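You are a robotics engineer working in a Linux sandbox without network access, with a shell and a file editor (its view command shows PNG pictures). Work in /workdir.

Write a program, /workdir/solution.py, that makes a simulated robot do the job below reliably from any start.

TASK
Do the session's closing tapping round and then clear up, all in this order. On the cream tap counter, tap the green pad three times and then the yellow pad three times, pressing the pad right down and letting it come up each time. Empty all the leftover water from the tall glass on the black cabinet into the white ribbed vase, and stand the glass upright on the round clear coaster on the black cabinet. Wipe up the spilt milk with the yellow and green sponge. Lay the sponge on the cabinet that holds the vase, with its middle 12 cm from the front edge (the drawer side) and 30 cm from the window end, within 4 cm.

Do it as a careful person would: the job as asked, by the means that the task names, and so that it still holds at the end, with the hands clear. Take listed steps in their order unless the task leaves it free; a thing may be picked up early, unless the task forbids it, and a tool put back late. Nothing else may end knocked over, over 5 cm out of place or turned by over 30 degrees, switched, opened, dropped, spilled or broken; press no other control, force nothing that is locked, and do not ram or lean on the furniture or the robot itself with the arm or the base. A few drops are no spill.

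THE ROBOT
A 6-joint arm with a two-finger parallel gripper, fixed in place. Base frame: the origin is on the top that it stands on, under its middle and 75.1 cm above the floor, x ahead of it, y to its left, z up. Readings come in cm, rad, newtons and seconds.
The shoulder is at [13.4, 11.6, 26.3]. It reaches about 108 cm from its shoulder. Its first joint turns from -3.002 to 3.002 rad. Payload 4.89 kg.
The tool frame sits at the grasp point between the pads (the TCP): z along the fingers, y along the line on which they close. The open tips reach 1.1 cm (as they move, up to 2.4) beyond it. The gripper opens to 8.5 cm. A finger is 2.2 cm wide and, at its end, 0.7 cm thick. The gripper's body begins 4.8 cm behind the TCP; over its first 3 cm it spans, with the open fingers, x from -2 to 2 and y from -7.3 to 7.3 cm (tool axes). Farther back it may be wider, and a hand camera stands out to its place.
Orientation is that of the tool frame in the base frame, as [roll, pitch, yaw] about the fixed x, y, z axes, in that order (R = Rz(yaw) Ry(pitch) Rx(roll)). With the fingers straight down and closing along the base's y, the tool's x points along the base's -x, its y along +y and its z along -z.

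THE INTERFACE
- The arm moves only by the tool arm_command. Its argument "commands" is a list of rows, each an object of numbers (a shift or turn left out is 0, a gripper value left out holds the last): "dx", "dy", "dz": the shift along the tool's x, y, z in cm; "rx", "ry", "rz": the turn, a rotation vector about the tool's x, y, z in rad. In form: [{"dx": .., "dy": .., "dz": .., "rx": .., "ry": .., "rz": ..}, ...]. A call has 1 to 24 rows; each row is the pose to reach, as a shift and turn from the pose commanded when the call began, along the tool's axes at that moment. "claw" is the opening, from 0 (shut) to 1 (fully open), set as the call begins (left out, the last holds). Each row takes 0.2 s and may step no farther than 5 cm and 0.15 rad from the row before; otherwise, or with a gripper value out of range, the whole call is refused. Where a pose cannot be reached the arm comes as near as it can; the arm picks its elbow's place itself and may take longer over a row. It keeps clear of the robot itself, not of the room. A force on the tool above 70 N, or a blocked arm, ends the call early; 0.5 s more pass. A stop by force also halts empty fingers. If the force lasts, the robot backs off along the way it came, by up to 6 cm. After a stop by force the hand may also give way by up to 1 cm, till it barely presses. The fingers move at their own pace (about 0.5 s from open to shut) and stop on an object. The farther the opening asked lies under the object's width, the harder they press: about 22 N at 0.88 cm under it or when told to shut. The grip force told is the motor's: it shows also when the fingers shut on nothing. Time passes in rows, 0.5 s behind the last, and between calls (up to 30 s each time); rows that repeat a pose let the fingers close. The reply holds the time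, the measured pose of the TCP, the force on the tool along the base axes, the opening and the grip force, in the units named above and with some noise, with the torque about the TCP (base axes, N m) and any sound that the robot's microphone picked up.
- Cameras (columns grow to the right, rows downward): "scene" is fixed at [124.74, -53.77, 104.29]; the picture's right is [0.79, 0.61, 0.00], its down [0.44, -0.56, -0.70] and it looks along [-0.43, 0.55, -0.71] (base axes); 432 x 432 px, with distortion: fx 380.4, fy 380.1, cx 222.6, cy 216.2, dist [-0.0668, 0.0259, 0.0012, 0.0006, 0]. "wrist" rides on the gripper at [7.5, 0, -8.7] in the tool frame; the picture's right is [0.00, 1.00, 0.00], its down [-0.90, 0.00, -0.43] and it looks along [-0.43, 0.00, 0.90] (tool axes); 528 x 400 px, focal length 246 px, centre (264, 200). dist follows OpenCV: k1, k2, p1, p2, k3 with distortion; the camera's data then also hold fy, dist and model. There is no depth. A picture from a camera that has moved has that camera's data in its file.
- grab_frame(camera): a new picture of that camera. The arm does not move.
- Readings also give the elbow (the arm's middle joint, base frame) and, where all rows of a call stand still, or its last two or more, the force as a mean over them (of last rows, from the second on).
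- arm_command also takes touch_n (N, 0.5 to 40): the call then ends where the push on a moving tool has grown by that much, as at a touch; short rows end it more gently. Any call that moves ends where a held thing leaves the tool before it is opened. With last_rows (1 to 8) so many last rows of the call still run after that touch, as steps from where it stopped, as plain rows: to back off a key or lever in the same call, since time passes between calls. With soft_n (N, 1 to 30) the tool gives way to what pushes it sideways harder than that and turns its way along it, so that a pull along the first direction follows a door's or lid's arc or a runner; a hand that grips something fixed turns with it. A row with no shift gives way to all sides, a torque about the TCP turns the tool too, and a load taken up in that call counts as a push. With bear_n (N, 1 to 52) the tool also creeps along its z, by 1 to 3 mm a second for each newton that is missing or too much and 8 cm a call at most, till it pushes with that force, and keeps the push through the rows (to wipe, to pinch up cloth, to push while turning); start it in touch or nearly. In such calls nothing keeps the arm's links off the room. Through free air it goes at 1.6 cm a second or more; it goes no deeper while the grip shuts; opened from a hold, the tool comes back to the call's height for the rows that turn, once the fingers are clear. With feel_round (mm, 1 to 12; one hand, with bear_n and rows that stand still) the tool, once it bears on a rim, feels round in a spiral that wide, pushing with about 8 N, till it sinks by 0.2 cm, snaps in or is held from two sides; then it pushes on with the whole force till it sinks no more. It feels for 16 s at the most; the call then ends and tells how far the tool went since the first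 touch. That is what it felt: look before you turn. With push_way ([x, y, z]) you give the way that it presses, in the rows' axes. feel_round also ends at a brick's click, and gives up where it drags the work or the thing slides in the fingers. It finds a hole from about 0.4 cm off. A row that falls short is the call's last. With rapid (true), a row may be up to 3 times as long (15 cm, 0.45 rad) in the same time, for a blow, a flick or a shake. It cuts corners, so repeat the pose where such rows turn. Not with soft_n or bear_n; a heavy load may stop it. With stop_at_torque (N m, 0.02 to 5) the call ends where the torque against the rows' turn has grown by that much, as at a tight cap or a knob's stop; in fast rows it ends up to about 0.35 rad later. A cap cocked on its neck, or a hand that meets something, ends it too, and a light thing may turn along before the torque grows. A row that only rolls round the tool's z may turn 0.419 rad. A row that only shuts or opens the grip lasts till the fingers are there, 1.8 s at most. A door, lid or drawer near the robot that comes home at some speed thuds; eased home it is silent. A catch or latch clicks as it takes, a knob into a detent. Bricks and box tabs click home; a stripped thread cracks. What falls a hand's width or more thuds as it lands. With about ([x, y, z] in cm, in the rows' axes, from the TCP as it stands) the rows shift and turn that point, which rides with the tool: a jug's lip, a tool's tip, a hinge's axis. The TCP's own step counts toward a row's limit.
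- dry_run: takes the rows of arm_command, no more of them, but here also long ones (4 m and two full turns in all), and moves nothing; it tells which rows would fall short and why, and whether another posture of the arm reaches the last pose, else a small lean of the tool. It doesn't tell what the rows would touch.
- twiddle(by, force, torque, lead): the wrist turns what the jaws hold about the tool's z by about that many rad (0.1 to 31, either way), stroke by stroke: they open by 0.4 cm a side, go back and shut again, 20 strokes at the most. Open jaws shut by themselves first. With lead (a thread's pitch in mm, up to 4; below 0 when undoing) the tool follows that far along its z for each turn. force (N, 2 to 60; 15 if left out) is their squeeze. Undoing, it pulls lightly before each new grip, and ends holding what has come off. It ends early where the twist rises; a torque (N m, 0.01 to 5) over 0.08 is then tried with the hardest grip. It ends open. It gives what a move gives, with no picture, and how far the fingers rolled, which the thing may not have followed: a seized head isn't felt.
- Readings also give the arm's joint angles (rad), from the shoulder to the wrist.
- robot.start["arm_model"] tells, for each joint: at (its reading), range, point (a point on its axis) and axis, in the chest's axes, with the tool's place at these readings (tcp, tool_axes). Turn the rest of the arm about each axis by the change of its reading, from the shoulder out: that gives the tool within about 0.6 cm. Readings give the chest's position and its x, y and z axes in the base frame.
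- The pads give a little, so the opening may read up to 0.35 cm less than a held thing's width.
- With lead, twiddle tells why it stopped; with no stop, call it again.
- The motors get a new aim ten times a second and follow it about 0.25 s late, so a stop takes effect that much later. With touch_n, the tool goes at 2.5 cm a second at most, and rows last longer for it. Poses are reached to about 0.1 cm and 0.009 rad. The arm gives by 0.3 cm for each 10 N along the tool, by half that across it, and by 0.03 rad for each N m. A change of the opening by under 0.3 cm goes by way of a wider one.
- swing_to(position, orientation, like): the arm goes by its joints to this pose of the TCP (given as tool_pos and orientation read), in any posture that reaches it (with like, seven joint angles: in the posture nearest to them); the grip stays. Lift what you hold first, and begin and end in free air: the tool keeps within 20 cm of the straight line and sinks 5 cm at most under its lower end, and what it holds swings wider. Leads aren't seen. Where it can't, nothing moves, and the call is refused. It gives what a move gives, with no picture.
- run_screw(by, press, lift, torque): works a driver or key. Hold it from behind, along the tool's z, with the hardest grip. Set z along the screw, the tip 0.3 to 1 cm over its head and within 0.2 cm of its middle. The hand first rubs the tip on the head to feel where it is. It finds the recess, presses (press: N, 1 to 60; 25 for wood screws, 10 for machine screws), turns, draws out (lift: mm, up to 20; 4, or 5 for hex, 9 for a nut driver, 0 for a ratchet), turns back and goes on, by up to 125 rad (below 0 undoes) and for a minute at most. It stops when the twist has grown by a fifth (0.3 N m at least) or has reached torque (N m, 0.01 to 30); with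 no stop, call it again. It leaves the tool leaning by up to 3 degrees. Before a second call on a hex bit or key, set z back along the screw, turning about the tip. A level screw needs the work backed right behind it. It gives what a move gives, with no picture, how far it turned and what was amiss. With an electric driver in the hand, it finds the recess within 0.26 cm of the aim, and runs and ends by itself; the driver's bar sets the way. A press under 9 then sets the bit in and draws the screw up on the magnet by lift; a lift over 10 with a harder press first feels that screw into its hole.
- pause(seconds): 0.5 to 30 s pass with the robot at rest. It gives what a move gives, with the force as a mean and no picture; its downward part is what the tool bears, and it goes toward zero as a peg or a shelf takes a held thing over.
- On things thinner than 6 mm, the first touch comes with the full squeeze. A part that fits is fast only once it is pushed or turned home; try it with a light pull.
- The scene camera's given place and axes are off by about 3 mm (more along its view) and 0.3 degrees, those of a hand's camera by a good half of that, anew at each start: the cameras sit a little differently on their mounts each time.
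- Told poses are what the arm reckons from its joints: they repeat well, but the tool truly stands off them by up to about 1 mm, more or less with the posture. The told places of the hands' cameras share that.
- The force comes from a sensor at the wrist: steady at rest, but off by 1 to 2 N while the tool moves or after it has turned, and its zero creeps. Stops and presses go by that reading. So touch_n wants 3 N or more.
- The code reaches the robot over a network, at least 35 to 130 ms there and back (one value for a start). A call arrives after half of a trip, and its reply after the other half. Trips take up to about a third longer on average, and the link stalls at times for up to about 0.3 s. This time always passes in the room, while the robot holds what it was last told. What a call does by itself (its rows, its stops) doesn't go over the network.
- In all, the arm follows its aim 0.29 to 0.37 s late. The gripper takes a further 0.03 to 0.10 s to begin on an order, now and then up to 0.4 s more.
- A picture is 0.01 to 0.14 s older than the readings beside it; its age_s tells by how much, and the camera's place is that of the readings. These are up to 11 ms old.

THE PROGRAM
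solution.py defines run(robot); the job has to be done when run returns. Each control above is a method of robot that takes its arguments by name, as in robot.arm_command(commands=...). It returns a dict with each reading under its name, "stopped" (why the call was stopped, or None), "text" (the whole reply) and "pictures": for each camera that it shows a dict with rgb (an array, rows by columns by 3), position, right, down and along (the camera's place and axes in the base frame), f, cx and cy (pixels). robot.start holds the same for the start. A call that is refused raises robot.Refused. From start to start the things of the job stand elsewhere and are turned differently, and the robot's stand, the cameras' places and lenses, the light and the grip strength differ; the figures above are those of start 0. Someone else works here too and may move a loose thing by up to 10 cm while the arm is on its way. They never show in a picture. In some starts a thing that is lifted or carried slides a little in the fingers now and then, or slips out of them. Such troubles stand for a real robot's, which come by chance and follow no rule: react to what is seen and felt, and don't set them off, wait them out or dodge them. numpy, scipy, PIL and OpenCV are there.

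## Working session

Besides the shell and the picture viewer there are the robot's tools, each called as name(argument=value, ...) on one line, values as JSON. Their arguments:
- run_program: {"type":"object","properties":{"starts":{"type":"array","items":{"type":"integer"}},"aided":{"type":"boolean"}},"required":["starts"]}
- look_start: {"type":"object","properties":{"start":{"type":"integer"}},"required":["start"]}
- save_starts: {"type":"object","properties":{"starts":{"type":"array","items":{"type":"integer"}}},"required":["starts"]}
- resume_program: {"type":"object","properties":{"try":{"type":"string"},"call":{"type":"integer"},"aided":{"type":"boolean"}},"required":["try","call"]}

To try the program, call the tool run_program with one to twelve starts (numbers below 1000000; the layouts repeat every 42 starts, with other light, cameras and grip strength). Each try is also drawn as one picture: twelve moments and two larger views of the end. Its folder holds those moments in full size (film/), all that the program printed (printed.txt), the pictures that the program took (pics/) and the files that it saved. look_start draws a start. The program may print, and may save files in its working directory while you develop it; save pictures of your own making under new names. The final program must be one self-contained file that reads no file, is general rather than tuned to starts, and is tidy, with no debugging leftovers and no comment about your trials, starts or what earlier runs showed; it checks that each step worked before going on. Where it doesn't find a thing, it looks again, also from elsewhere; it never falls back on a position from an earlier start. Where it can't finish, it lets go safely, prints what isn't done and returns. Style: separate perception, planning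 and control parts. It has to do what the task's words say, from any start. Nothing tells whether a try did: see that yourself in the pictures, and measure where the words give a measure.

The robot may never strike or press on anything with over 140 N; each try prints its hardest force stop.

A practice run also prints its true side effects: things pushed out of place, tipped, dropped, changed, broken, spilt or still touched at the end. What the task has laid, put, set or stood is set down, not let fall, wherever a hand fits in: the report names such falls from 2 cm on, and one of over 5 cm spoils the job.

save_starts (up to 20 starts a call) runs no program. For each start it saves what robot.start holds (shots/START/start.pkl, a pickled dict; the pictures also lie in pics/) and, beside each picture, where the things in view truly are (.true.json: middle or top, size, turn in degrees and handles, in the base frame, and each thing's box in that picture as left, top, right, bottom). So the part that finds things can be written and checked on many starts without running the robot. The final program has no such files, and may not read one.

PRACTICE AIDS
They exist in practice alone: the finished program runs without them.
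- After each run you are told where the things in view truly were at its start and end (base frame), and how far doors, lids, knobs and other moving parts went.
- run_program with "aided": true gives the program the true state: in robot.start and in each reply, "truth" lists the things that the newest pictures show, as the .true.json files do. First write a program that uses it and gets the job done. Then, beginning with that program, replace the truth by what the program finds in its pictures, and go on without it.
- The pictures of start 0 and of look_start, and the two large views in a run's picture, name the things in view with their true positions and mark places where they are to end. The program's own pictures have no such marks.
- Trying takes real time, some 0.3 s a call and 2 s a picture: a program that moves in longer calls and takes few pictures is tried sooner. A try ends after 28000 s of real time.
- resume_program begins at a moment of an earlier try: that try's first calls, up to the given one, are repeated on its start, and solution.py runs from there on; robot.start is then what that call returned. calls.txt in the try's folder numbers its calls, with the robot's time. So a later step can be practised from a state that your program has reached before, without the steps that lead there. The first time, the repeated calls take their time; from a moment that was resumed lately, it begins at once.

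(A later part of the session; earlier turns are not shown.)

```bash
cd /workdir; sed -n 830,1200p solution.py
```

```text
                            np.array([60, 60, 45, 25, 25, 10]), np.array([0.3, 0.3, 0.3, 0.4, 0.4, 0.4]), load)

    def upright_way(self, start, goal, grip, load):
        """Legs of a way on which the held thing stays upright; start and goal are its poses."""
        def values(pose):
            return np.r_[origin(pose), facing + wrap(yaw_of(pose) - facing)]

        facing = yaw_of(self.layout.cabinet) + np.pi / 4
        return self.connect(values(start), values(goal), lambda v: stance(v[..., :3], v[..., 3]) @ grip,
                            np.array([1, 1, 1, 20]), np.array([9, 9, 9, 0.4]), load)

    @staticmethod
    def require(margin, what):
        if margin < 0:
            raise Setback(f"there is no room to {what}")

    # ---- the counter ----

    def tap_way(self, colour):
        """Tool poses over a pad: one that shows the counter, and one with the shut tips just above it."""
        offsets = span(np.pi, np.pi / 12)
        pad = self.layout.things["counter"] @ shift(np.r_[PAD_PLACES[colour], PAD_TOP + SHUT_TIP])
        ways = pad @ shift(np.array([4.8, 0.5, -1.0])[:, None, None] * Z) @ pointing(offsets - np.pi / 2, np.pi / 2)
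        margin = self.path_margin(ways, ignore=("counter",))
        best = (np.minimum(margin, 2.5) - 0.8 * np.abs(offsets)).argmax()
        self.require(margin[best], f"reach the {colour} pad")
        return ways[:2, best]

    # ---- the glass ----

    def side_ways(self, spot, steps):
        """Poses of an upright glass at these steps (first axis) from a spot, for each side (second axis)."""
        return stance(spot, yaw_of(self.layout.cabinet) + self.SIDES) @ shift(steps[:, None])

    def side_liking(self, margin):
        """Ample margin comes first, and then facing the wall at a slant, away from the window's glare."""
        return np.minimum(margin, 4.0) - 0.6 * np.abs(self.SIDES - 1.3)

    def reach_margin(self, spot, grip):
        return self.path_margin(self.side_ways(spot, densely(REACH_IN)) @ grip, ignore=("glass",))

    def glass_grip(self, to_pour):
        """Tool poses for reaching the glass, with a grip that also serves at the vase and at the coaster."""
        glass, choices = self.place_of("glass"), []
        for height, pitch, liking in GLASS_GRIPS:
            grip = shift([0, 0, height]) @ pointing(0.0, np.radians(pitch), np.pi)
            margin = self.reach_margin(glass, grip)
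            side = self.side_liking(margin).argmax()
            least = min(margin[side], self.reach_margin(self.place_of("coaster"), grip).max(),
                        self.pour(grip)[1] + 0.5 if to_pour else 2.0, 2.0)
            choices.append((least + liking, least, self.side_ways(glass, REACH_IN)[:, side] @ grip))
            if least >= 2.0:
                break
        _, least, way = max(choices, key=lambda choice: choice[0])
        self.require(least, "grip the glass")
        return way

    def glass_way(self, spot, grip):
        """Poses that bring the held glass over a spot from a side where the hand can also draw back."""
        hand, choices = self.reach_margin(spot, grip), []
        for steps in CARRY_IN:
            margin = self.path_margin(self.side_ways(spot, densely(steps)) @ grip, carried("glass", grip))
            liking = self.side_liking(hand) + 2 * np.minimum(margin, 2.0)
            side = liking.argmax()
            choices.append((liking[side], min(hand[side], margin[side]), self.side_ways(spot, steps)[:, side]))
        _, least, way = max(choices, key=lambda choice: choice[0])
        self.require(least, "set the glass down")
        return way

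    def pour_poses(self, tilt, way, first, last, rise, short):
        """Poses of the glass while it tips towards `way`, with its lip over the vase's mouth.

        The lip lies at the angle `first` from the fingers' direction when the water starts and at
        `last` in the end; it is `rise` over the mouth and `short` nearer to the robot.
        """
        tilt, vase = tilt[:, None], self.place_of("vase")
        degrees = np.degrees(tilt)
        inward = unit(flat(self.arm.shoulder - vase))
        away = np.interp(degrees, [0, 20, 35, 48], [1.25, 0.72, 0.28, 0])[..., None]
        height = VASE_HEIGHT + rise + np.interp(degrees, [0, 48, 62, 80], [3.5, 2.0, 0.8, 0])
        lip = (vase - 1.6 * heading(way) + short[:, None] * inward + height[..., None] * Z
               + away * (12 * inward - 5 * heading(way)))
        spin = first + (last - first) * np.interp(degrees, [48, 115], [0, 1])
        return stance(lip, way) @ turn(1, tilt) @ shift([-GLASS_RADIUS, 0, -GLASS_HEIGHT]) @ turn(2, -spin)

    def pour(self, grip):
        """The glass's pose at each degree of tilt, and the margin, of the best way to pour."""
        way, first, change, rise, short = grid(
            yaw_of(self.layout.cabinet) + np.radians([70, 85, 100, 110, 120]), np.radians([50, 60, 70, 80, 90]),
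            np.radians([-25, -12, 0, 12]), [3.2, 4.2], [0.0, 0.8, 1.6])
        values = np.array([way, first, first + change, rise, short])
        poses = self.pour_poses(np.radians([0, 25, 48, 65, 85, 100, 115]), *values)
        margin = self.path_margin(poses @ grip, carried("glass", grip), ("glass",))
        liking = np.minimum(margin, 1.6) - 0.35 * short - 0.15 * rise - 0.5 * np.abs(first + change / 3 - np.pi / 2)
        best = liking.argmax()
        return self.pour_poses(np.radians(np.arange(116.0)), *values[:, [best]])[:, 0], margin[best]

    def pour_way(self, grip):
        way, margin = self.pour(grip)
        self.require(margin, "pour")
        return way

    # ---- the sponge ----

    def sponge_yaws(self, spot):
        """All yaws, and a small cost for each that grows as it turns from pointing away from the robot."""
        offsets = np.radians(np.arange(-180.0, 180.0, 10.0))
        return bearing(spot - self.arm.shoulder) + offsets, 0.3 * np.abs(offsets)

    def sponge_margin(self, poses, grip):
        """Margin for working with the held sponge in these poses and for lifting it from them."""
        lifted = np.array([poses, shift(5 * Z) @ poses])
        return self.margin(lifted @ grip, carried("sponge", grip), ("sponge",), low=True).min(0)

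    def sponge_place(self, spots, cost, grips):
        """The best pose for the sponge on one of these spots, and the margin that these grips have there."""
        yaws, turning = self.sponge_yaws(spots.mean(0))
        poses = stance(spots[:, None], yaws)
        margin = np.minimum.reduce([self.sponge_margin(poses, grip) for grip in grips])
        best = np.unravel_index((np.minimum(margin, 2.5) - turning - cost[:, None]).argmax(), margin.shape)
        return poses[best], margin[best]

    def sponge_rest(self, grip):
        """The sponge's place, or a little beside it where room is short."""
        asides = np.vstack([np.zeros(3), ring(1.8, 0.0, 6)])
        return self.sponge_place(placed(self.layout.cabinet, SPONGE_GOAL + asides), norm(asides), [grip])

    def sponge_stopover(self, grip):
        """A dry spot near the milk, where the sponge can be put down and taken anew by its middle."""
        x, y = grid(np.arange(-66.0, -20.0, 4.0), np.arange(10.0, 36.0, 4.0))
        spots = placed(self.layout.cabinet, np.c_[x, y, 0 * x])
        dry = KDTree(self.layout.milk).query(spots)[0]
        square = shift(SPONGE_GRIP_HEIGHT * Z) @ pointing(0.0, 1.2, np.pi)
        return self.sponge_place(spots[dry > 7.5], 0.05 * dry[dry > 7.5], [grip, square])

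    def sponge_grip(self):
        """Tool poses for picking the sponge, the grip once the fingers have squared it, and whether it is
        fit for wiping. Far out the hand has to lean and may have to take the sponge askew or by its end."""
        flip, along, skew, side, pitch, roll = grid(
            [0, np.pi], [0, -1.2, -2.4], np.radians([0, -5, 5, -10, 10, -20, 20, -30, 30]),
            np.radians([0, -8, 8, -15, 15]), np.radians([90, 78, 68, 58, 48, 40]), [0, np.pi])
        hold = shift(along[:, None] * X + (SPONGE_GRIP_HEIGHT + 1.6 * np.abs(np.sin(side)))[:, None] * Z)
        picks = (self.layout.things["sponge"] @ turn(2, flip) @ hold @ turn(2, skew) @ turn(0, side)
                 @ pointing(0.0, pitch, roll))
        ways = shift(np.array([6.0, 0.0])[:, None, None] * Z) @ picks
        margin = self.path_margin(ways, None, ("sponge",), True)
        firm = (np.abs(skew) < 0.2) & (side == 0) & (along > -1.5)
        liking = (np.interp(margin, [0.0, 1.2, 2.5], [0.0, 1.6, 2.1]) + 0.5 * firm + 0.2 * along
                  - 2.0 * np.abs(skew) - 10.0 * skew ** 2 - 4.0 * np.abs(side) - 0.8 * np.abs(pitch - 1.2))
        tried = set()
        for k in np.argsort(-liking):
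            if margin[k] > 0.3 and (along[k], pitch[k], roll[k]) not in tried:
                grip = hold[k] @ pointing(0.0, pitch[k], roll[k])
                if self.sponge_rest(grip)[1] > 1.0:
                    return ways[:, k], grip, firm[k]
                tried.add((along[k], pitch[k], roll[k]))
        raise Setback("there is no room to grip the sponge")

    def strokes(self, grip):
        """For each of several overlapping lanes across the milk, the sponge's poses there and back."""
        middle = self.layout.milk.mean(0)
        yaws, cost = self.sponge_yaws(middle)
        frames = stance(middle, yaws)
        milk = placed(inverse(frames), self.layout.milk)
        low, high = milk.min(1) - 1.5 * X, milk.max(1) + 1.5 * X
        corners = np.array([np.where([x, y, True], low, high) for x in (True, False) for y in (True, False)])
        margin = self.sponge_margin(frames @ shift(corners), grip).min(0)
        best = (np.minimum(margin, 2.5) - cost).argmax()
        self.require(margin[best], "wipe")
        low, high = low[best], high[best]
        lanes = np.linspace(low[1], high[1], int((high[1] - low[1]) / 2.5) + 2)
        return frames[best] @ shift([[[x, y, 0] for x in (low[0], high[0], low[0])] for y in lanes])

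    # ---- viewpoints ----

    def viewpoint(self, target, distance, elevation, azimuth, load, off_axis):
        """Tool pose, camera on top, that shows the target from about that side.
        In the picture it is to lie by the two angles `off_axis` beside and above the middle."""
        extra, steeper, aside = grid([0, 4, 8, 14, 22], [0, -0.15, 0.15, -0.3, -0.5], span(1.6, 0.2))
        rise, side = elevation + steeper, azimuth + aside
        poses = (shift(target) @ pointing(side, rise, np.pi) @ shift(-(distance + extra)[:, None] * Z)
                 @ turn(0, off_axis[0]) @ turn(1, CAMERA_TILT - off_axis[1]) @ shift(-CAMERA_PLACE))
        margin = self.margin(poses, load)
        best = (np.minimum(margin, 3.0) - 0.06 * extra - 1.5 * np.abs(steeper) - 0.6 * np.abs(aside)).argmax()
        return poses[best] if margin[best] > 1.0 else None

    def upright_viewpoint(self, target, distance, azimuth, grip):
        """Pose of the held glass, upright, from which the camera shows the target through its mouth."""
        extra, rise, aside = grid([0, 5, 10], [0.4, 0.55, 0.7], span(1.6, 0.2))
        back = (0.7 * distance + extra)[:, None]
        poses = stance(target, azimuth + aside) @ shift(back * (rise[:, None] * Z - X))
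        margin = self.margin(poses @ grip, carried("glass", grip))
        best = (np.minimum(margin, 3.0) - 0.06 * extra - rise - 0.6 * np.abs(aside)).argmax()
        return poses[best] if margin[best] > 1.0 else None


# ======================================================================================
# Control
# ======================================================================================

class Arm:
    """Sends poses to the robot as rows and keeps its latest readings."""

    MAX_ROWS = 24
    # Paces, as the most cm and rad in a row.
    FAST, CARRY, TIP, RUB, CAREFUL = (4.6, 0.11), (2.6, 0.07), (2.0, 0.08), (1.5, 0.04), (1.2, 0.05)

    def __init__(self, robot):
        self.robot, self.clicks = robot, 0
        self.read(robot.start)

    def read(self, reply):
        self.pose = shift(reply["tool_pos"])
        self.pose[:3, :3] = Rotation.from_euler("xyz", reply["orientation"]).as_matrix()
        self.force = np.array(reply["force"])
        self.gap, self.squeeze = reply["finger_gap"], reply["grip_force"]
        self.stopped = reply["stopped"] or ("out of reach" in reply["text"] and "a pose was out of reach")
        self.clicks += "click" in str(reply.get("heard"))

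    def send(self, poses, **options):
        """One call through these poses. Tells whether it ran to its end."""
        steps = np.c_[placed(inverse(self.pose), origin(poses)), turn_between(self.pose, poses)]
        rows = [dict(zip(("dx", "dy", "dz", "rx", "ry", "rz"), map(float, step))) for step in steps]
        self.read(self.robot.arm_command(commands=rows, **options))
        return not self.stopped

    def follow(self, poses, pace, **options):
        """Go from here along the poses, easing in and out of every call."""
        poses = np.concatenate([self.pose[None], poses])
        rows = np.maximum(norm(np.diff(origin(poses), axis=0)) / pace[0],
                          norm(turn_between(poses[:-1], poses[1:])) / pace[1])
        progress = np.r_[0.0, np.cumsum(rows + 1e-6)]
        ease = 3
        calls = int(np.ceil(progress[-1] / (self.MAX_ROWS - ease - 1)))
        for begin, end in itertools.pairwise(np.linspace(0, progress[-1], calls + 1)):
            speed = np.convolve(np.ones(int(np.ceil(end - begin))), np.ones(ease))
            places = np.interp(begin + (end - begin) * np.cumsum(speed) / speed.sum(), progress, range(len(poses)))
            index = np.minimum(places.astype(int), len(poses) - 2)
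            if not self.send(np.array([blend(poses[i], poses[i + 1], at - i) for i, at in zip(index, places)]),
                             **options):
                raise Setback(self.stopped)

    def travel(self, legs, pace):
        for leg in legs:
            self.follow(leg[1:], pace)

    def move(self, goal, pace=CARRY, **options):
        self.follow(goal[None], pace, **options)

    def move_by(self, offset, pace=CARRY):
        self.move(shift(offset) @ self.pose, pace)

    def feel(self, offset, force, step):
        """Go by the offset, `step` cm a row, till the push has grown by `force`. Tells whether it did."""
        goal = shift(offset) @ self.pose
        count = int(np.ceil(norm(offset) / step))
        poses = blend(self.pose, goal, np.arange(1, count + 1) / count)
        return not all(self.send(poses[i:i + self.MAX_ROWS], touch_n=force) for i in range(0, count, self.MAX_ROWS))

    def rub(self, poses, force):
        """Go along the poses, at whatever height makes the sensor read this push from below."""
        level = shift((self.pose[2, 3] - poses[:, 2, 3])[:, None] * Z) @ poses
        self.follow(level, self.RUB, bear_n=max(force, 1.0), push_way=(self.pose[:3, :3].T @ -Z).tolist())

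    def claw(self, opening):
        self.read(self.robot.arm_command(commands=[{}] * 5, claw=opening))

    def pinch(self, opening):
        """Close gently, in small steps, from fully open."""
        for step in np.linspace(0.85, opening, 5):
            self.read(self.robot.arm_command(commands=[{}], claw=float(step)))

    def rest(self, seconds):
        self.read(self.robot.pause(seconds=seconds))

    def weight(self):
        """What the tool bears, as a mean at rest."""
        self.rest(1.5)
        return -self.force[2]

    def picture(self, camera):
        return self.robot.grab_frame(camera=camera)["pictures"][camera]


# ======================================================================================
# The job
# ======================================================================================

@dataclass
class Held:
    """What the hand holds. `grip` is the tool's pose in its frame, `home` where it was taken from,
    `bias` its true pose in the frame in which the hand's camera shows it, and `firm` whether to work with it."""
    name: str
    grip: np.ndarray
    home: np.ndarray
    bias: np.ndarray = None
    firm: bool = True


class Job:
    """The steps. Each checks its result and can be begun anew after a setback."""

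    ATTEMPTS = 5
    # The tilt of the glass (degrees) at which the water nears its lip, and the aim is checked for the last time.
    BRIMMING = 50
    # Spots in the cabinet's frame with the distance, elevation and azimuth from which to look at them.
    SURVEY = (([-72, 32, 0], 48, 1.25, 1.3), ([-50, 32, 0], 48, 1.2, 1.4), ([-26, 16, 0], 50, 1.25, 1.0))
    SECOND_SURVEY = (([-35, 30, 0], 42, 0.9, 1.2), ([-58, 36, 0], 38, 0.9, 1.0), ([-76, 30, 0], 38, 1.0, 0.9),
                     ([-55, 12, 0], 45, 1.4, 1.6))

    def __init__(self, robot):
        self.robot, self.arm, self.layout = robot, Arm(robot), Layout()
        self.sight, self.planner = Sight(self.layout), Planner(Kinematics(robot.start), self.layout)
        self.held, self.view = None, None
        self.taps, self.poured = {"green": 0, "yellow": 0}, False

    def run(self):
        steps = [("look over the cabinet", self.survey),
                 ("tap the green pad three times", lambda: self.tap("green")),
                 ("tap the yellow pad three times", lambda: self.tap("yellow")),
                 ("empty the glass into the vase", self.empty_glass),
                 ("stand the glass on the coaster", self.stand_glass),
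                 ("wipe up the milk", self.wipe),
                 ("lay the sponge in its place", self.lay_sponge)]
        for index, (_, step) in enumerate(steps):
            try:
                self.attempt(step)
            except (Setback, Unfinished, self.robot.Refused) as reason:
                self.let_go()
                print(f"Stopped: {reason}. Not done: {'; '.join(words for words, _ in steps[index:])}.")
                return
        print("The job is done.")

    def attempt(self, step):
        for _ in range(self.ATTEMPTS - 1):
            try:
                return step()
            except Setback:
                self.recover()
        step()

    # ---- looking ----

    def prepared(self, camera, data):
        """A picture without the robot, and without a sponge that it holds."""
        picture = Picture(data)
        hidden = [] if camera == "wrist" else self.planner.robot_bodies(self.arm.pose)
        if self.held and (camera == "scene" or self.held.name == "sponge"):
            hidden.append(body(self.held.name, self.held_pose(), 1.0))
        return (picture.without_fingers(self.arm.gap) if camera == "wrist" else picture).without(hidden)

    def picture(self, camera):
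        return self.prepared(camera, self.arm.picture(camera))

    def look(self):
        """Take a picture from the hand, and measure in it how a held glass lies in the fingers."""
        data = self.arm.picture("wrist")
        self.view = self.prepared("wrist", data)
        if self.held and self.held.name == "glass":
            held = self.held
            seen = self.sight.slipped_glass(Picture(data), self.held_pose() @ inverse(held.bias), held.grip[2, 3])
            if seen is not None:
                held.grip = inverse(seen @ held.bias) @ self.arm.pose
        return self.view

    def tour(self, stations):
        """Pictures by both cameras from each of the stations that the arm can reach."""
        pictures = []
        for spot, distance, elevation, azimuth in stations:
            if self.view_from(placed(self.layout.cabinet, spot), distance, elevation, azimuth):
                pictures += [self.look(), self.picture("scene")]
```

```bash
cd /workdir; sed -n 1200,1580p solution.py
```

```text
                pictures += [self.look(), self.picture("scene")]
        return pictures

    def view_from(self, target, distance, elevation, azimuth, off_axis=(0.0, 0.25)):
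        """Go where the hand's camera shows the target; tells whether there is such a place."""
        azimuth = azimuth + yaw_of(self.layout.cabinet)
        if self.held and self.held.name == "glass":
            pose = self.planner.upright_viewpoint(target, distance, azimuth, self.held.grip)
        else:
            pose = self.planner.viewpoint(target, distance, elevation, azimuth, self.load(), off_axis)
            pose = None if pose is None else pose @ inverse(self.grip())
        if pose is not None:
            self.go(pose)
        return pose is not None

    def missing(self):
        names = [name for name in ("vase", "counter", "sponge", "glass", "milk", "coaster")
                 if name not in self.layout.things and not (self.held and self.held.name == name)]
        return [name for name in names if name != "milk" or self.layout.milk is None]

    def take_in(self, pictures, names):
        for name in names:
            if name == "milk":
                self.sight.find_milk(pictures)
            else:
                self.sight.find(name, pictures)

    def survey(self):
        """Find the cabinet from where the arm stands, then everything on it from above."""
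        if self.layout.cabinet is None:
            pictures = [self.picture("scene"), self.look()]
            self.take_in(pictures, ("vase", "counter", "sponge"))
            self.sight.find_cabinet(pictures[0])
            if self.layout.cabinet is not None:
                self.sight.measure_cabinet(pictures)
            if self.layout.cabinet is None:
                self.arm.move(shift(3 * Z) @ self.arm.pose @ turn(2, 0.5))
                raise Setback("the cabinet was not found")
        pictures = self.tour(self.SURVEY)
        self.sight.measure_cabinet(pictures)
        if self.layout.cabinet is None:
            raise Setback("the cabinet's edges were not found")
        self.take_in(pictures, ("vase", "counter", "sponge", "glass", "milk", "coaster"))
        if self.missing():
            self.take_in(self.tour(self.SECOND_SURVEY) + pictures, self.missing())
        self.layout.surveyed = "glass" in self.layout.things and "vase" in self.layout.things

    def need(self, *names):
        """Search afresh, from several sides, for those of these things whose place is unknown."""
        pictures = []
        for stations in (self.SURVEY, self.SECOND_SURVEY):
            if set(names) & set(self.missing()):
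                pictures += self.tour(stations)
                self.take_in(pictures, self.missing())
        for name in set(names) & set(self.missing()):
            raise Unfinished(f"the {name} was not found")
        self.layout.surveyed = not {"glass", "vase"} & set(self.missing())

    def seek(self, name):
        """Look for a thing round its last place from other sides, and failing that everywhere."""
        for distance, elevation, azimuth in ((36, 1.0, 1.4), (34, 0.9, 0.8)):
            if (self.view_from(self.planner.place_of(name), distance, elevation, azimuth)
                    and self.sight.track(name, self.look())):
                return
        del self.layout.things[name]
        self.layout.surveyed = name not in ("glass", "vase")
        self.need(name)

    # ---- moving ----

    def grip(self):
        return self.held.grip if self.held else np.eye(4)

    def held_pose(self):
        return self.arm.pose @ inverse(self.grip())

    def load(self):
        return carried(self.held.name, self.held.grip) if self.held else None

    def still_held(self):
        return self.arm.gap > 5.5 if self.held.name == "glass" else self.arm.squeeze > 1.2

    def check_hold(self):
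        if self.held and not self.still_held():
            raise Setback(f"the {self.held.name} slipped out of the fingers")

    def go(self, goal):
        """Bring the held thing, or else the tool, to a pose by a clear way."""
        if apart(self.held_pose(), goal)[0] < 0.1 and apart(self.held_pose(), goal)[1] < 0.02:
            return
        if self.held and self.held.name == "glass":
            self.arm.travel(self.planner.upright_way(self.held_pose(), goal, self.grip(), self.load()), Arm.CARRY)
        else:
            self.arm.travel(self.planner.free_way(self.arm.pose, goal @ self.grip(), self.load()), Arm.FAST)
        self.check_hold()

    def follow(self, poses, pace=Arm.CAREFUL, **options):
        self.arm.follow(poses @ self.grip(), pace, **options)
        self.check_hold()

    def room_along(self, way, name):
        return self.planner.path_margin(way @ self.grip(), self.load(), (name,), True)

    def approach(self, name, plan, stops):
        """Go along the way that plan() gives to a thing, as far as the last of the stops, and look at each.
        Small errors are made good where there is room; otherwise the way is planned anew. Returns the way.
        A poor view at a stop is put up with once a look from elsewhere has shown the thing in its place."""
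        confirmed = False
        for attempt in range(self.ATTEMPTS):
            self.need(name)
            self.sight.notice_moves(self.picture("scene"))
            way, grip = plan(), self.grip()
            room = min(self.room_along(way, name), 1.0) - 0.4
            self.go(way[0])
            for before, stop in itertools.pairwise([0] + stops):
                if stop:
                    self.follow(way[before:stop + 1])
                last = self.layout.things[name]
                seen = self.sight.track(name, self.look()) or confirmed
                changes = np.array([apart(last, self.layout.things[name]), apart(grip, self.grip())])
                if not seen or (changes > (1.5, 0.15)).any():
                    break
                mended = self.layout.things[name] @ inverse(last) @ way
                if self.room_along(mended, name) > room:
                    way = mended
                elif changes[:, 0].sum() > 0.3 * attempt:
                    break
            else:
                return way
            if stop:
                self.follow(way[stop::-1])
            if not seen:
                self.seek(name)
                confirmed = apart(last, self.layout.things[name])[0] < 1.5
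        raise Unfinished(f"the {name} could not be approached")

    def lower(self):
        """Lower what is held till it rests on something. A touch well above the top has to show twice."""
        for _ in range(2):
            if not self.arm.feel(-(max(self.held_pose()[2, 3], 0.0) + 1.5) * Z, 3.0, 0.12):
                raise Setback(f"the {self.held.name} did not come to rest")
            if self.held_pose()[2, 3] < 1.2:
                break
        self.check_hold()

    def release(self):
        """Open the hand; the thing is then taken to stand where it was held."""
        pose = self.held_pose()
        height = COASTER_FLOOR if self.held.name == "glass" and self.over_coaster(origin(pose), 4.0) else 0.0
        self.layout.things[self.held.name] = stance(flat(origin(pose)) + height * Z, yaw_of(pose))
        self.held = None
        self.arm.claw(1.0)

    def over_coaster(self, point, within):
        return "coaster" in self.layout.things and norm(flat(point - self.planner.place_of("coaster"))) < within

    def draw_back(self):
        """Take the empty hand straight back and then up, as far as there is room."""
        for offset in (-6 * self.arm.pose[:3, 2], 6 * Z):
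            if self.planner.margin(shift(offset) @ self.arm.pose, None, tuple(self.layout.things), True) > 0:
                self.arm.move_by(offset, Arm.CAREFUL)

    def recover(self):
        """After a setback: note a thing that was lost, and get clear to begin anew."""
        if self.layout.cabinet is None:
            return
        if self.held and self.still_held():
            if self.planner.margin(shift(2 * Z) @ self.arm.pose, self.load(), low=True) > 0:
                self.arm.move_by(2 * Z, Arm.CAREFUL)
            return
        lost = self.held.name if self.held else None
        if lost:
            self.release()
        self.draw_back()
        if lost:
            self.seek(lost)

    def let_go(self):
        """Put down what is held, without letting it fall, and take the hand away."""
        try:
            self.recover()
            if self.held and self.held.name == "glass":
                self.put_glass_back()
            elif self.held:
                self.set_sponge_down(*self.planner.sponge_rest(self.grip()))
        except (Setback, Unfinished, self.robot.Refused) as reason:
            print(f"The hand could not be cleared: {reason}.")

    # ---- the tapping round ----

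    def tap(self, colour):
        self.need("counter")
        self.arm.claw(0.0)
        while self.taps[colour] < TAPS:
            above, near = self.approach("counter", lambda: self.planner.tap_way(colour), [0])
            before, clicks = self.sight.needle(self.view), self.arm.clicks
            self.follow(np.array([above, near]), Arm.CARRY)
            if self.arm.feel(-2.6 * Z, 10.0, 0.15):
                self.arm.move_by(-0.3 * Z)
            self.arm.move(above)
            after = self.sight.needle(self.look())
            advanced = None not in (before, after) and wrap(before - after) > DIAL_STEP / 2
            if not advanced and self.arm.clicks == clicks:
                raise Setback(f"a tap on the {colour} pad was not counted")
            self.taps[colour] += 1

    # ---- the glass ----

    def take_glass(self):
        if self.held:
            return
        self.need("glass", "vase", "coaster")
        self.arm.claw(1.0)
        way = self.approach("glass", lambda: self.planner.glass_grip(not self.poured), [0, 1])
        self.follow(way[1:])
        self.arm.claw(0.0)
        standing = stance(self.planner.place_of("glass"), bearing(self.arm.pose[:3, 2]))
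        seen = self.sight.gripped_glass(Picture(self.arm.picture("wrist")), standing)
        if seen is None or abs(self.arm.gap - 2 * GLASS_RADIUS) > 0.6:
            self.arm.claw(1.0)
            raise Setback("the fingers did not close on the glass")
        depth, between = placed(inverse(standing), [origin(seen), origin(self.arm.pose)])
        glass = standing @ shift(depth * X + between * Y)
        home = self.layout.things.pop("glass")
        self.held = Held("glass", inverse(glass) @ self.arm.pose, home, inverse(seen) @ glass)
        self.follow(shift([1.2 * Z]) @ glass)
        self.look()
        if self.held_pose()[2, 3] < glass[2, 3] + 0.2:
            self.release()
            raise Setback("the glass did not come up with the hand")

    def empty_glass(self):
        if self.held and self.planner.pour(self.grip())[1] < 0:
            self.put_glass_back()
        self.take_glass()
        way = self.approach("vase", self.plan_pour, [0, self.BRIMMING]) @ self.grip()
        tipping = way[self.BRIMMING:]
        self.arm.move(tipping[0], Arm.CAREFUL)
        full = self.arm.weight()
        for pause in (3.0, 5.0):
            try:
                if not self.arm.send(tipping[5::5]):
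                    raise Setback(self.arm.stopped)
                self.arm.rest(pause)
                self.look()
                upended = self.held_pose()[2, 2] < np.cos(np.radians(102))
            finally:
                self.arm.follow(tipping[apart(tipping, self.arm.pose)[1].argmin()::-1], Arm.TIP)
            if upended and full - self.arm.weight() > 1.5:
                break
        self.arm.follow(way[self.BRIMMING::-1], Arm.TIP)
        self.check_hold()
        if not upended:
            raise Setback("the glass was not tipped far enough")
        self.poured = True

    def plan_pour(self):
        return self.planner.pour_way(self.grip())

    def set_glass_down(self, way):
        """From the start of the way: bring the glass over its place, lower it, let go and draw back."""
        self.follow(way[:-1])
        self.look()
        self.follow(way[-2:])
        self.lower()
        standing, grip = stance(origin(self.held_pose()), yaw_of(way[-1])), self.grip()
        self.release()
        self.follow(standing @ shift(REACH_IN[-2::-1]) @ grip)

    def put_glass_back(self):
        way = self.planner.glass_way(origin(self.held.home), self.grip())
        self.go(way[0])
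        self.set_glass_down(way)

    def plan_standing(self):
        return self.planner.glass_way(self.planner.place_of("coaster"), self.grip())

    def stand_glass(self):
        self.take_glass()
        way = self.approach("coaster", self.plan_standing, [0, 1])
        self.set_glass_down(way[1:])
        if not self.sight.track("glass", self.look()):
            self.seek("glass")
        self.sight.track("coaster", self.view)
        if not self.over_coaster(self.planner.place_of("glass"), 1.5):
            raise Setback("the glass does not stand in the middle of the coaster")

    # ---- the sponge ----

    def take_sponge(self):
        if self.held:
            return

        def plan():
            nonlocal grip, firm
            way, grip, firm = self.planner.sponge_grip()
            return way

        grip = firm = None
        self.arm.claw(1.0)
        above, pick = self.approach("sponge", plan, [0])
        self.arm.move(above)
        if self.arm.feel(origin(pick) - origin(above), 5.0, 0.5) and apart(self.arm.pose, pick)[0] > 1.0:
            raise Setback("the fingers met something above the sponge")
        self.arm.pinch(0.42 if firm else 0.6)
        self.held = Held("sponge", grip, self.layout.things.pop("sponge"), firm=firm)
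        self.arm.move(above)
        self.check_hold()

    def touch_down(self, pose):
        """Bring the sponge down on the cabinet. Returns the weight that was read just before it touched."""
        self.go(shift(4.5 * Z) @ pose)
        self.follow(shift([1.8 * Z]) @ pose, Arm.CARRY)
        tare = self.arm.weight()
        self.lower()
        return tare

    def take_sponge_firmly(self):
        """Where the sponge can only be taken awkwardly, first bring it to a handier spot."""
        for _ in range(self.ATTEMPTS):
            self.take_sponge()
            if self.held.firm:
                return
            self.set_sponge_down(*self.planner.sponge_stopover(self.grip()))
        raise Unfinished("the sponge could not be gripped squarely")

    def wipe(self):
        self.need("milk")
        self.take_sponge_firmly()
        self.sight.notice_moves(self.picture("scene"))
        lanes = self.planner.strokes(self.grip())
        tare = self.touch_down(lanes[0, 0])
        for lane in lanes:
            self.arm.rub(lane @ self.grip(), 5.0 - tare)
            self.check_hold()
        self.arm.move_by(5 * Z)
        left = self.look_for_milk()
        if len(left) > 1:
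            self.layout.milk = left
            raise Setback("some milk is left")

    def look_for_milk(self):
        """What is left of the spill, as seen past the sponge from one side or from several."""
        pictures = []
        for distance, elevation, beside in ((34, 1.3, 0.6), (34, 1.3, -0.6), (40, 1.0, 0.6)):
            if self.view_from(self.layout.milk.mean(0), distance, elevation, 1.4, (beside, 0.25)):
                pictures.append(self.look())
                left = self.sight.milk_left(pictures)
                if left is not None:
                    return left
        raise Setback("the wiped place could not be seen")

    def set_sponge_down(self, pose, margin):
        """Lay it down and rise from it. Where it clings to a finger, strip it off sideways."""
        self.planner.require(margin, "lay the sponge down")
        self.touch_down(pose)
        self.release()
        down, lift = self.arm.pose, 4.5
        for aside in (0.0, 2.0, -2.0, 3.0, -3.0):
            beside = down @ shift(aside * Y)
            self.arm.follow(np.array([down, beside, shift(lift * Z) @ beside]), Arm.CAREFUL)
            if not self.sight.sponge_clings(self.look(), lift):
                return
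        raise Setback("the sponge clings to a finger")

    def lay_sponge(self):
        self.take_sponge()
        self.sight.notice_moves(self.picture("scene"))
        self.set_sponge_down(*self.planner.sponge_rest(self.grip()))
        self.seek("sponge")
        if norm(self.planner.place_of("sponge") - placed(self.layout.cabinet, SPONGE_GOAL)) > 2.6:
            raise Setback("the sponge lies beside its place")


def run(robot):
    Job(robot).run()
```

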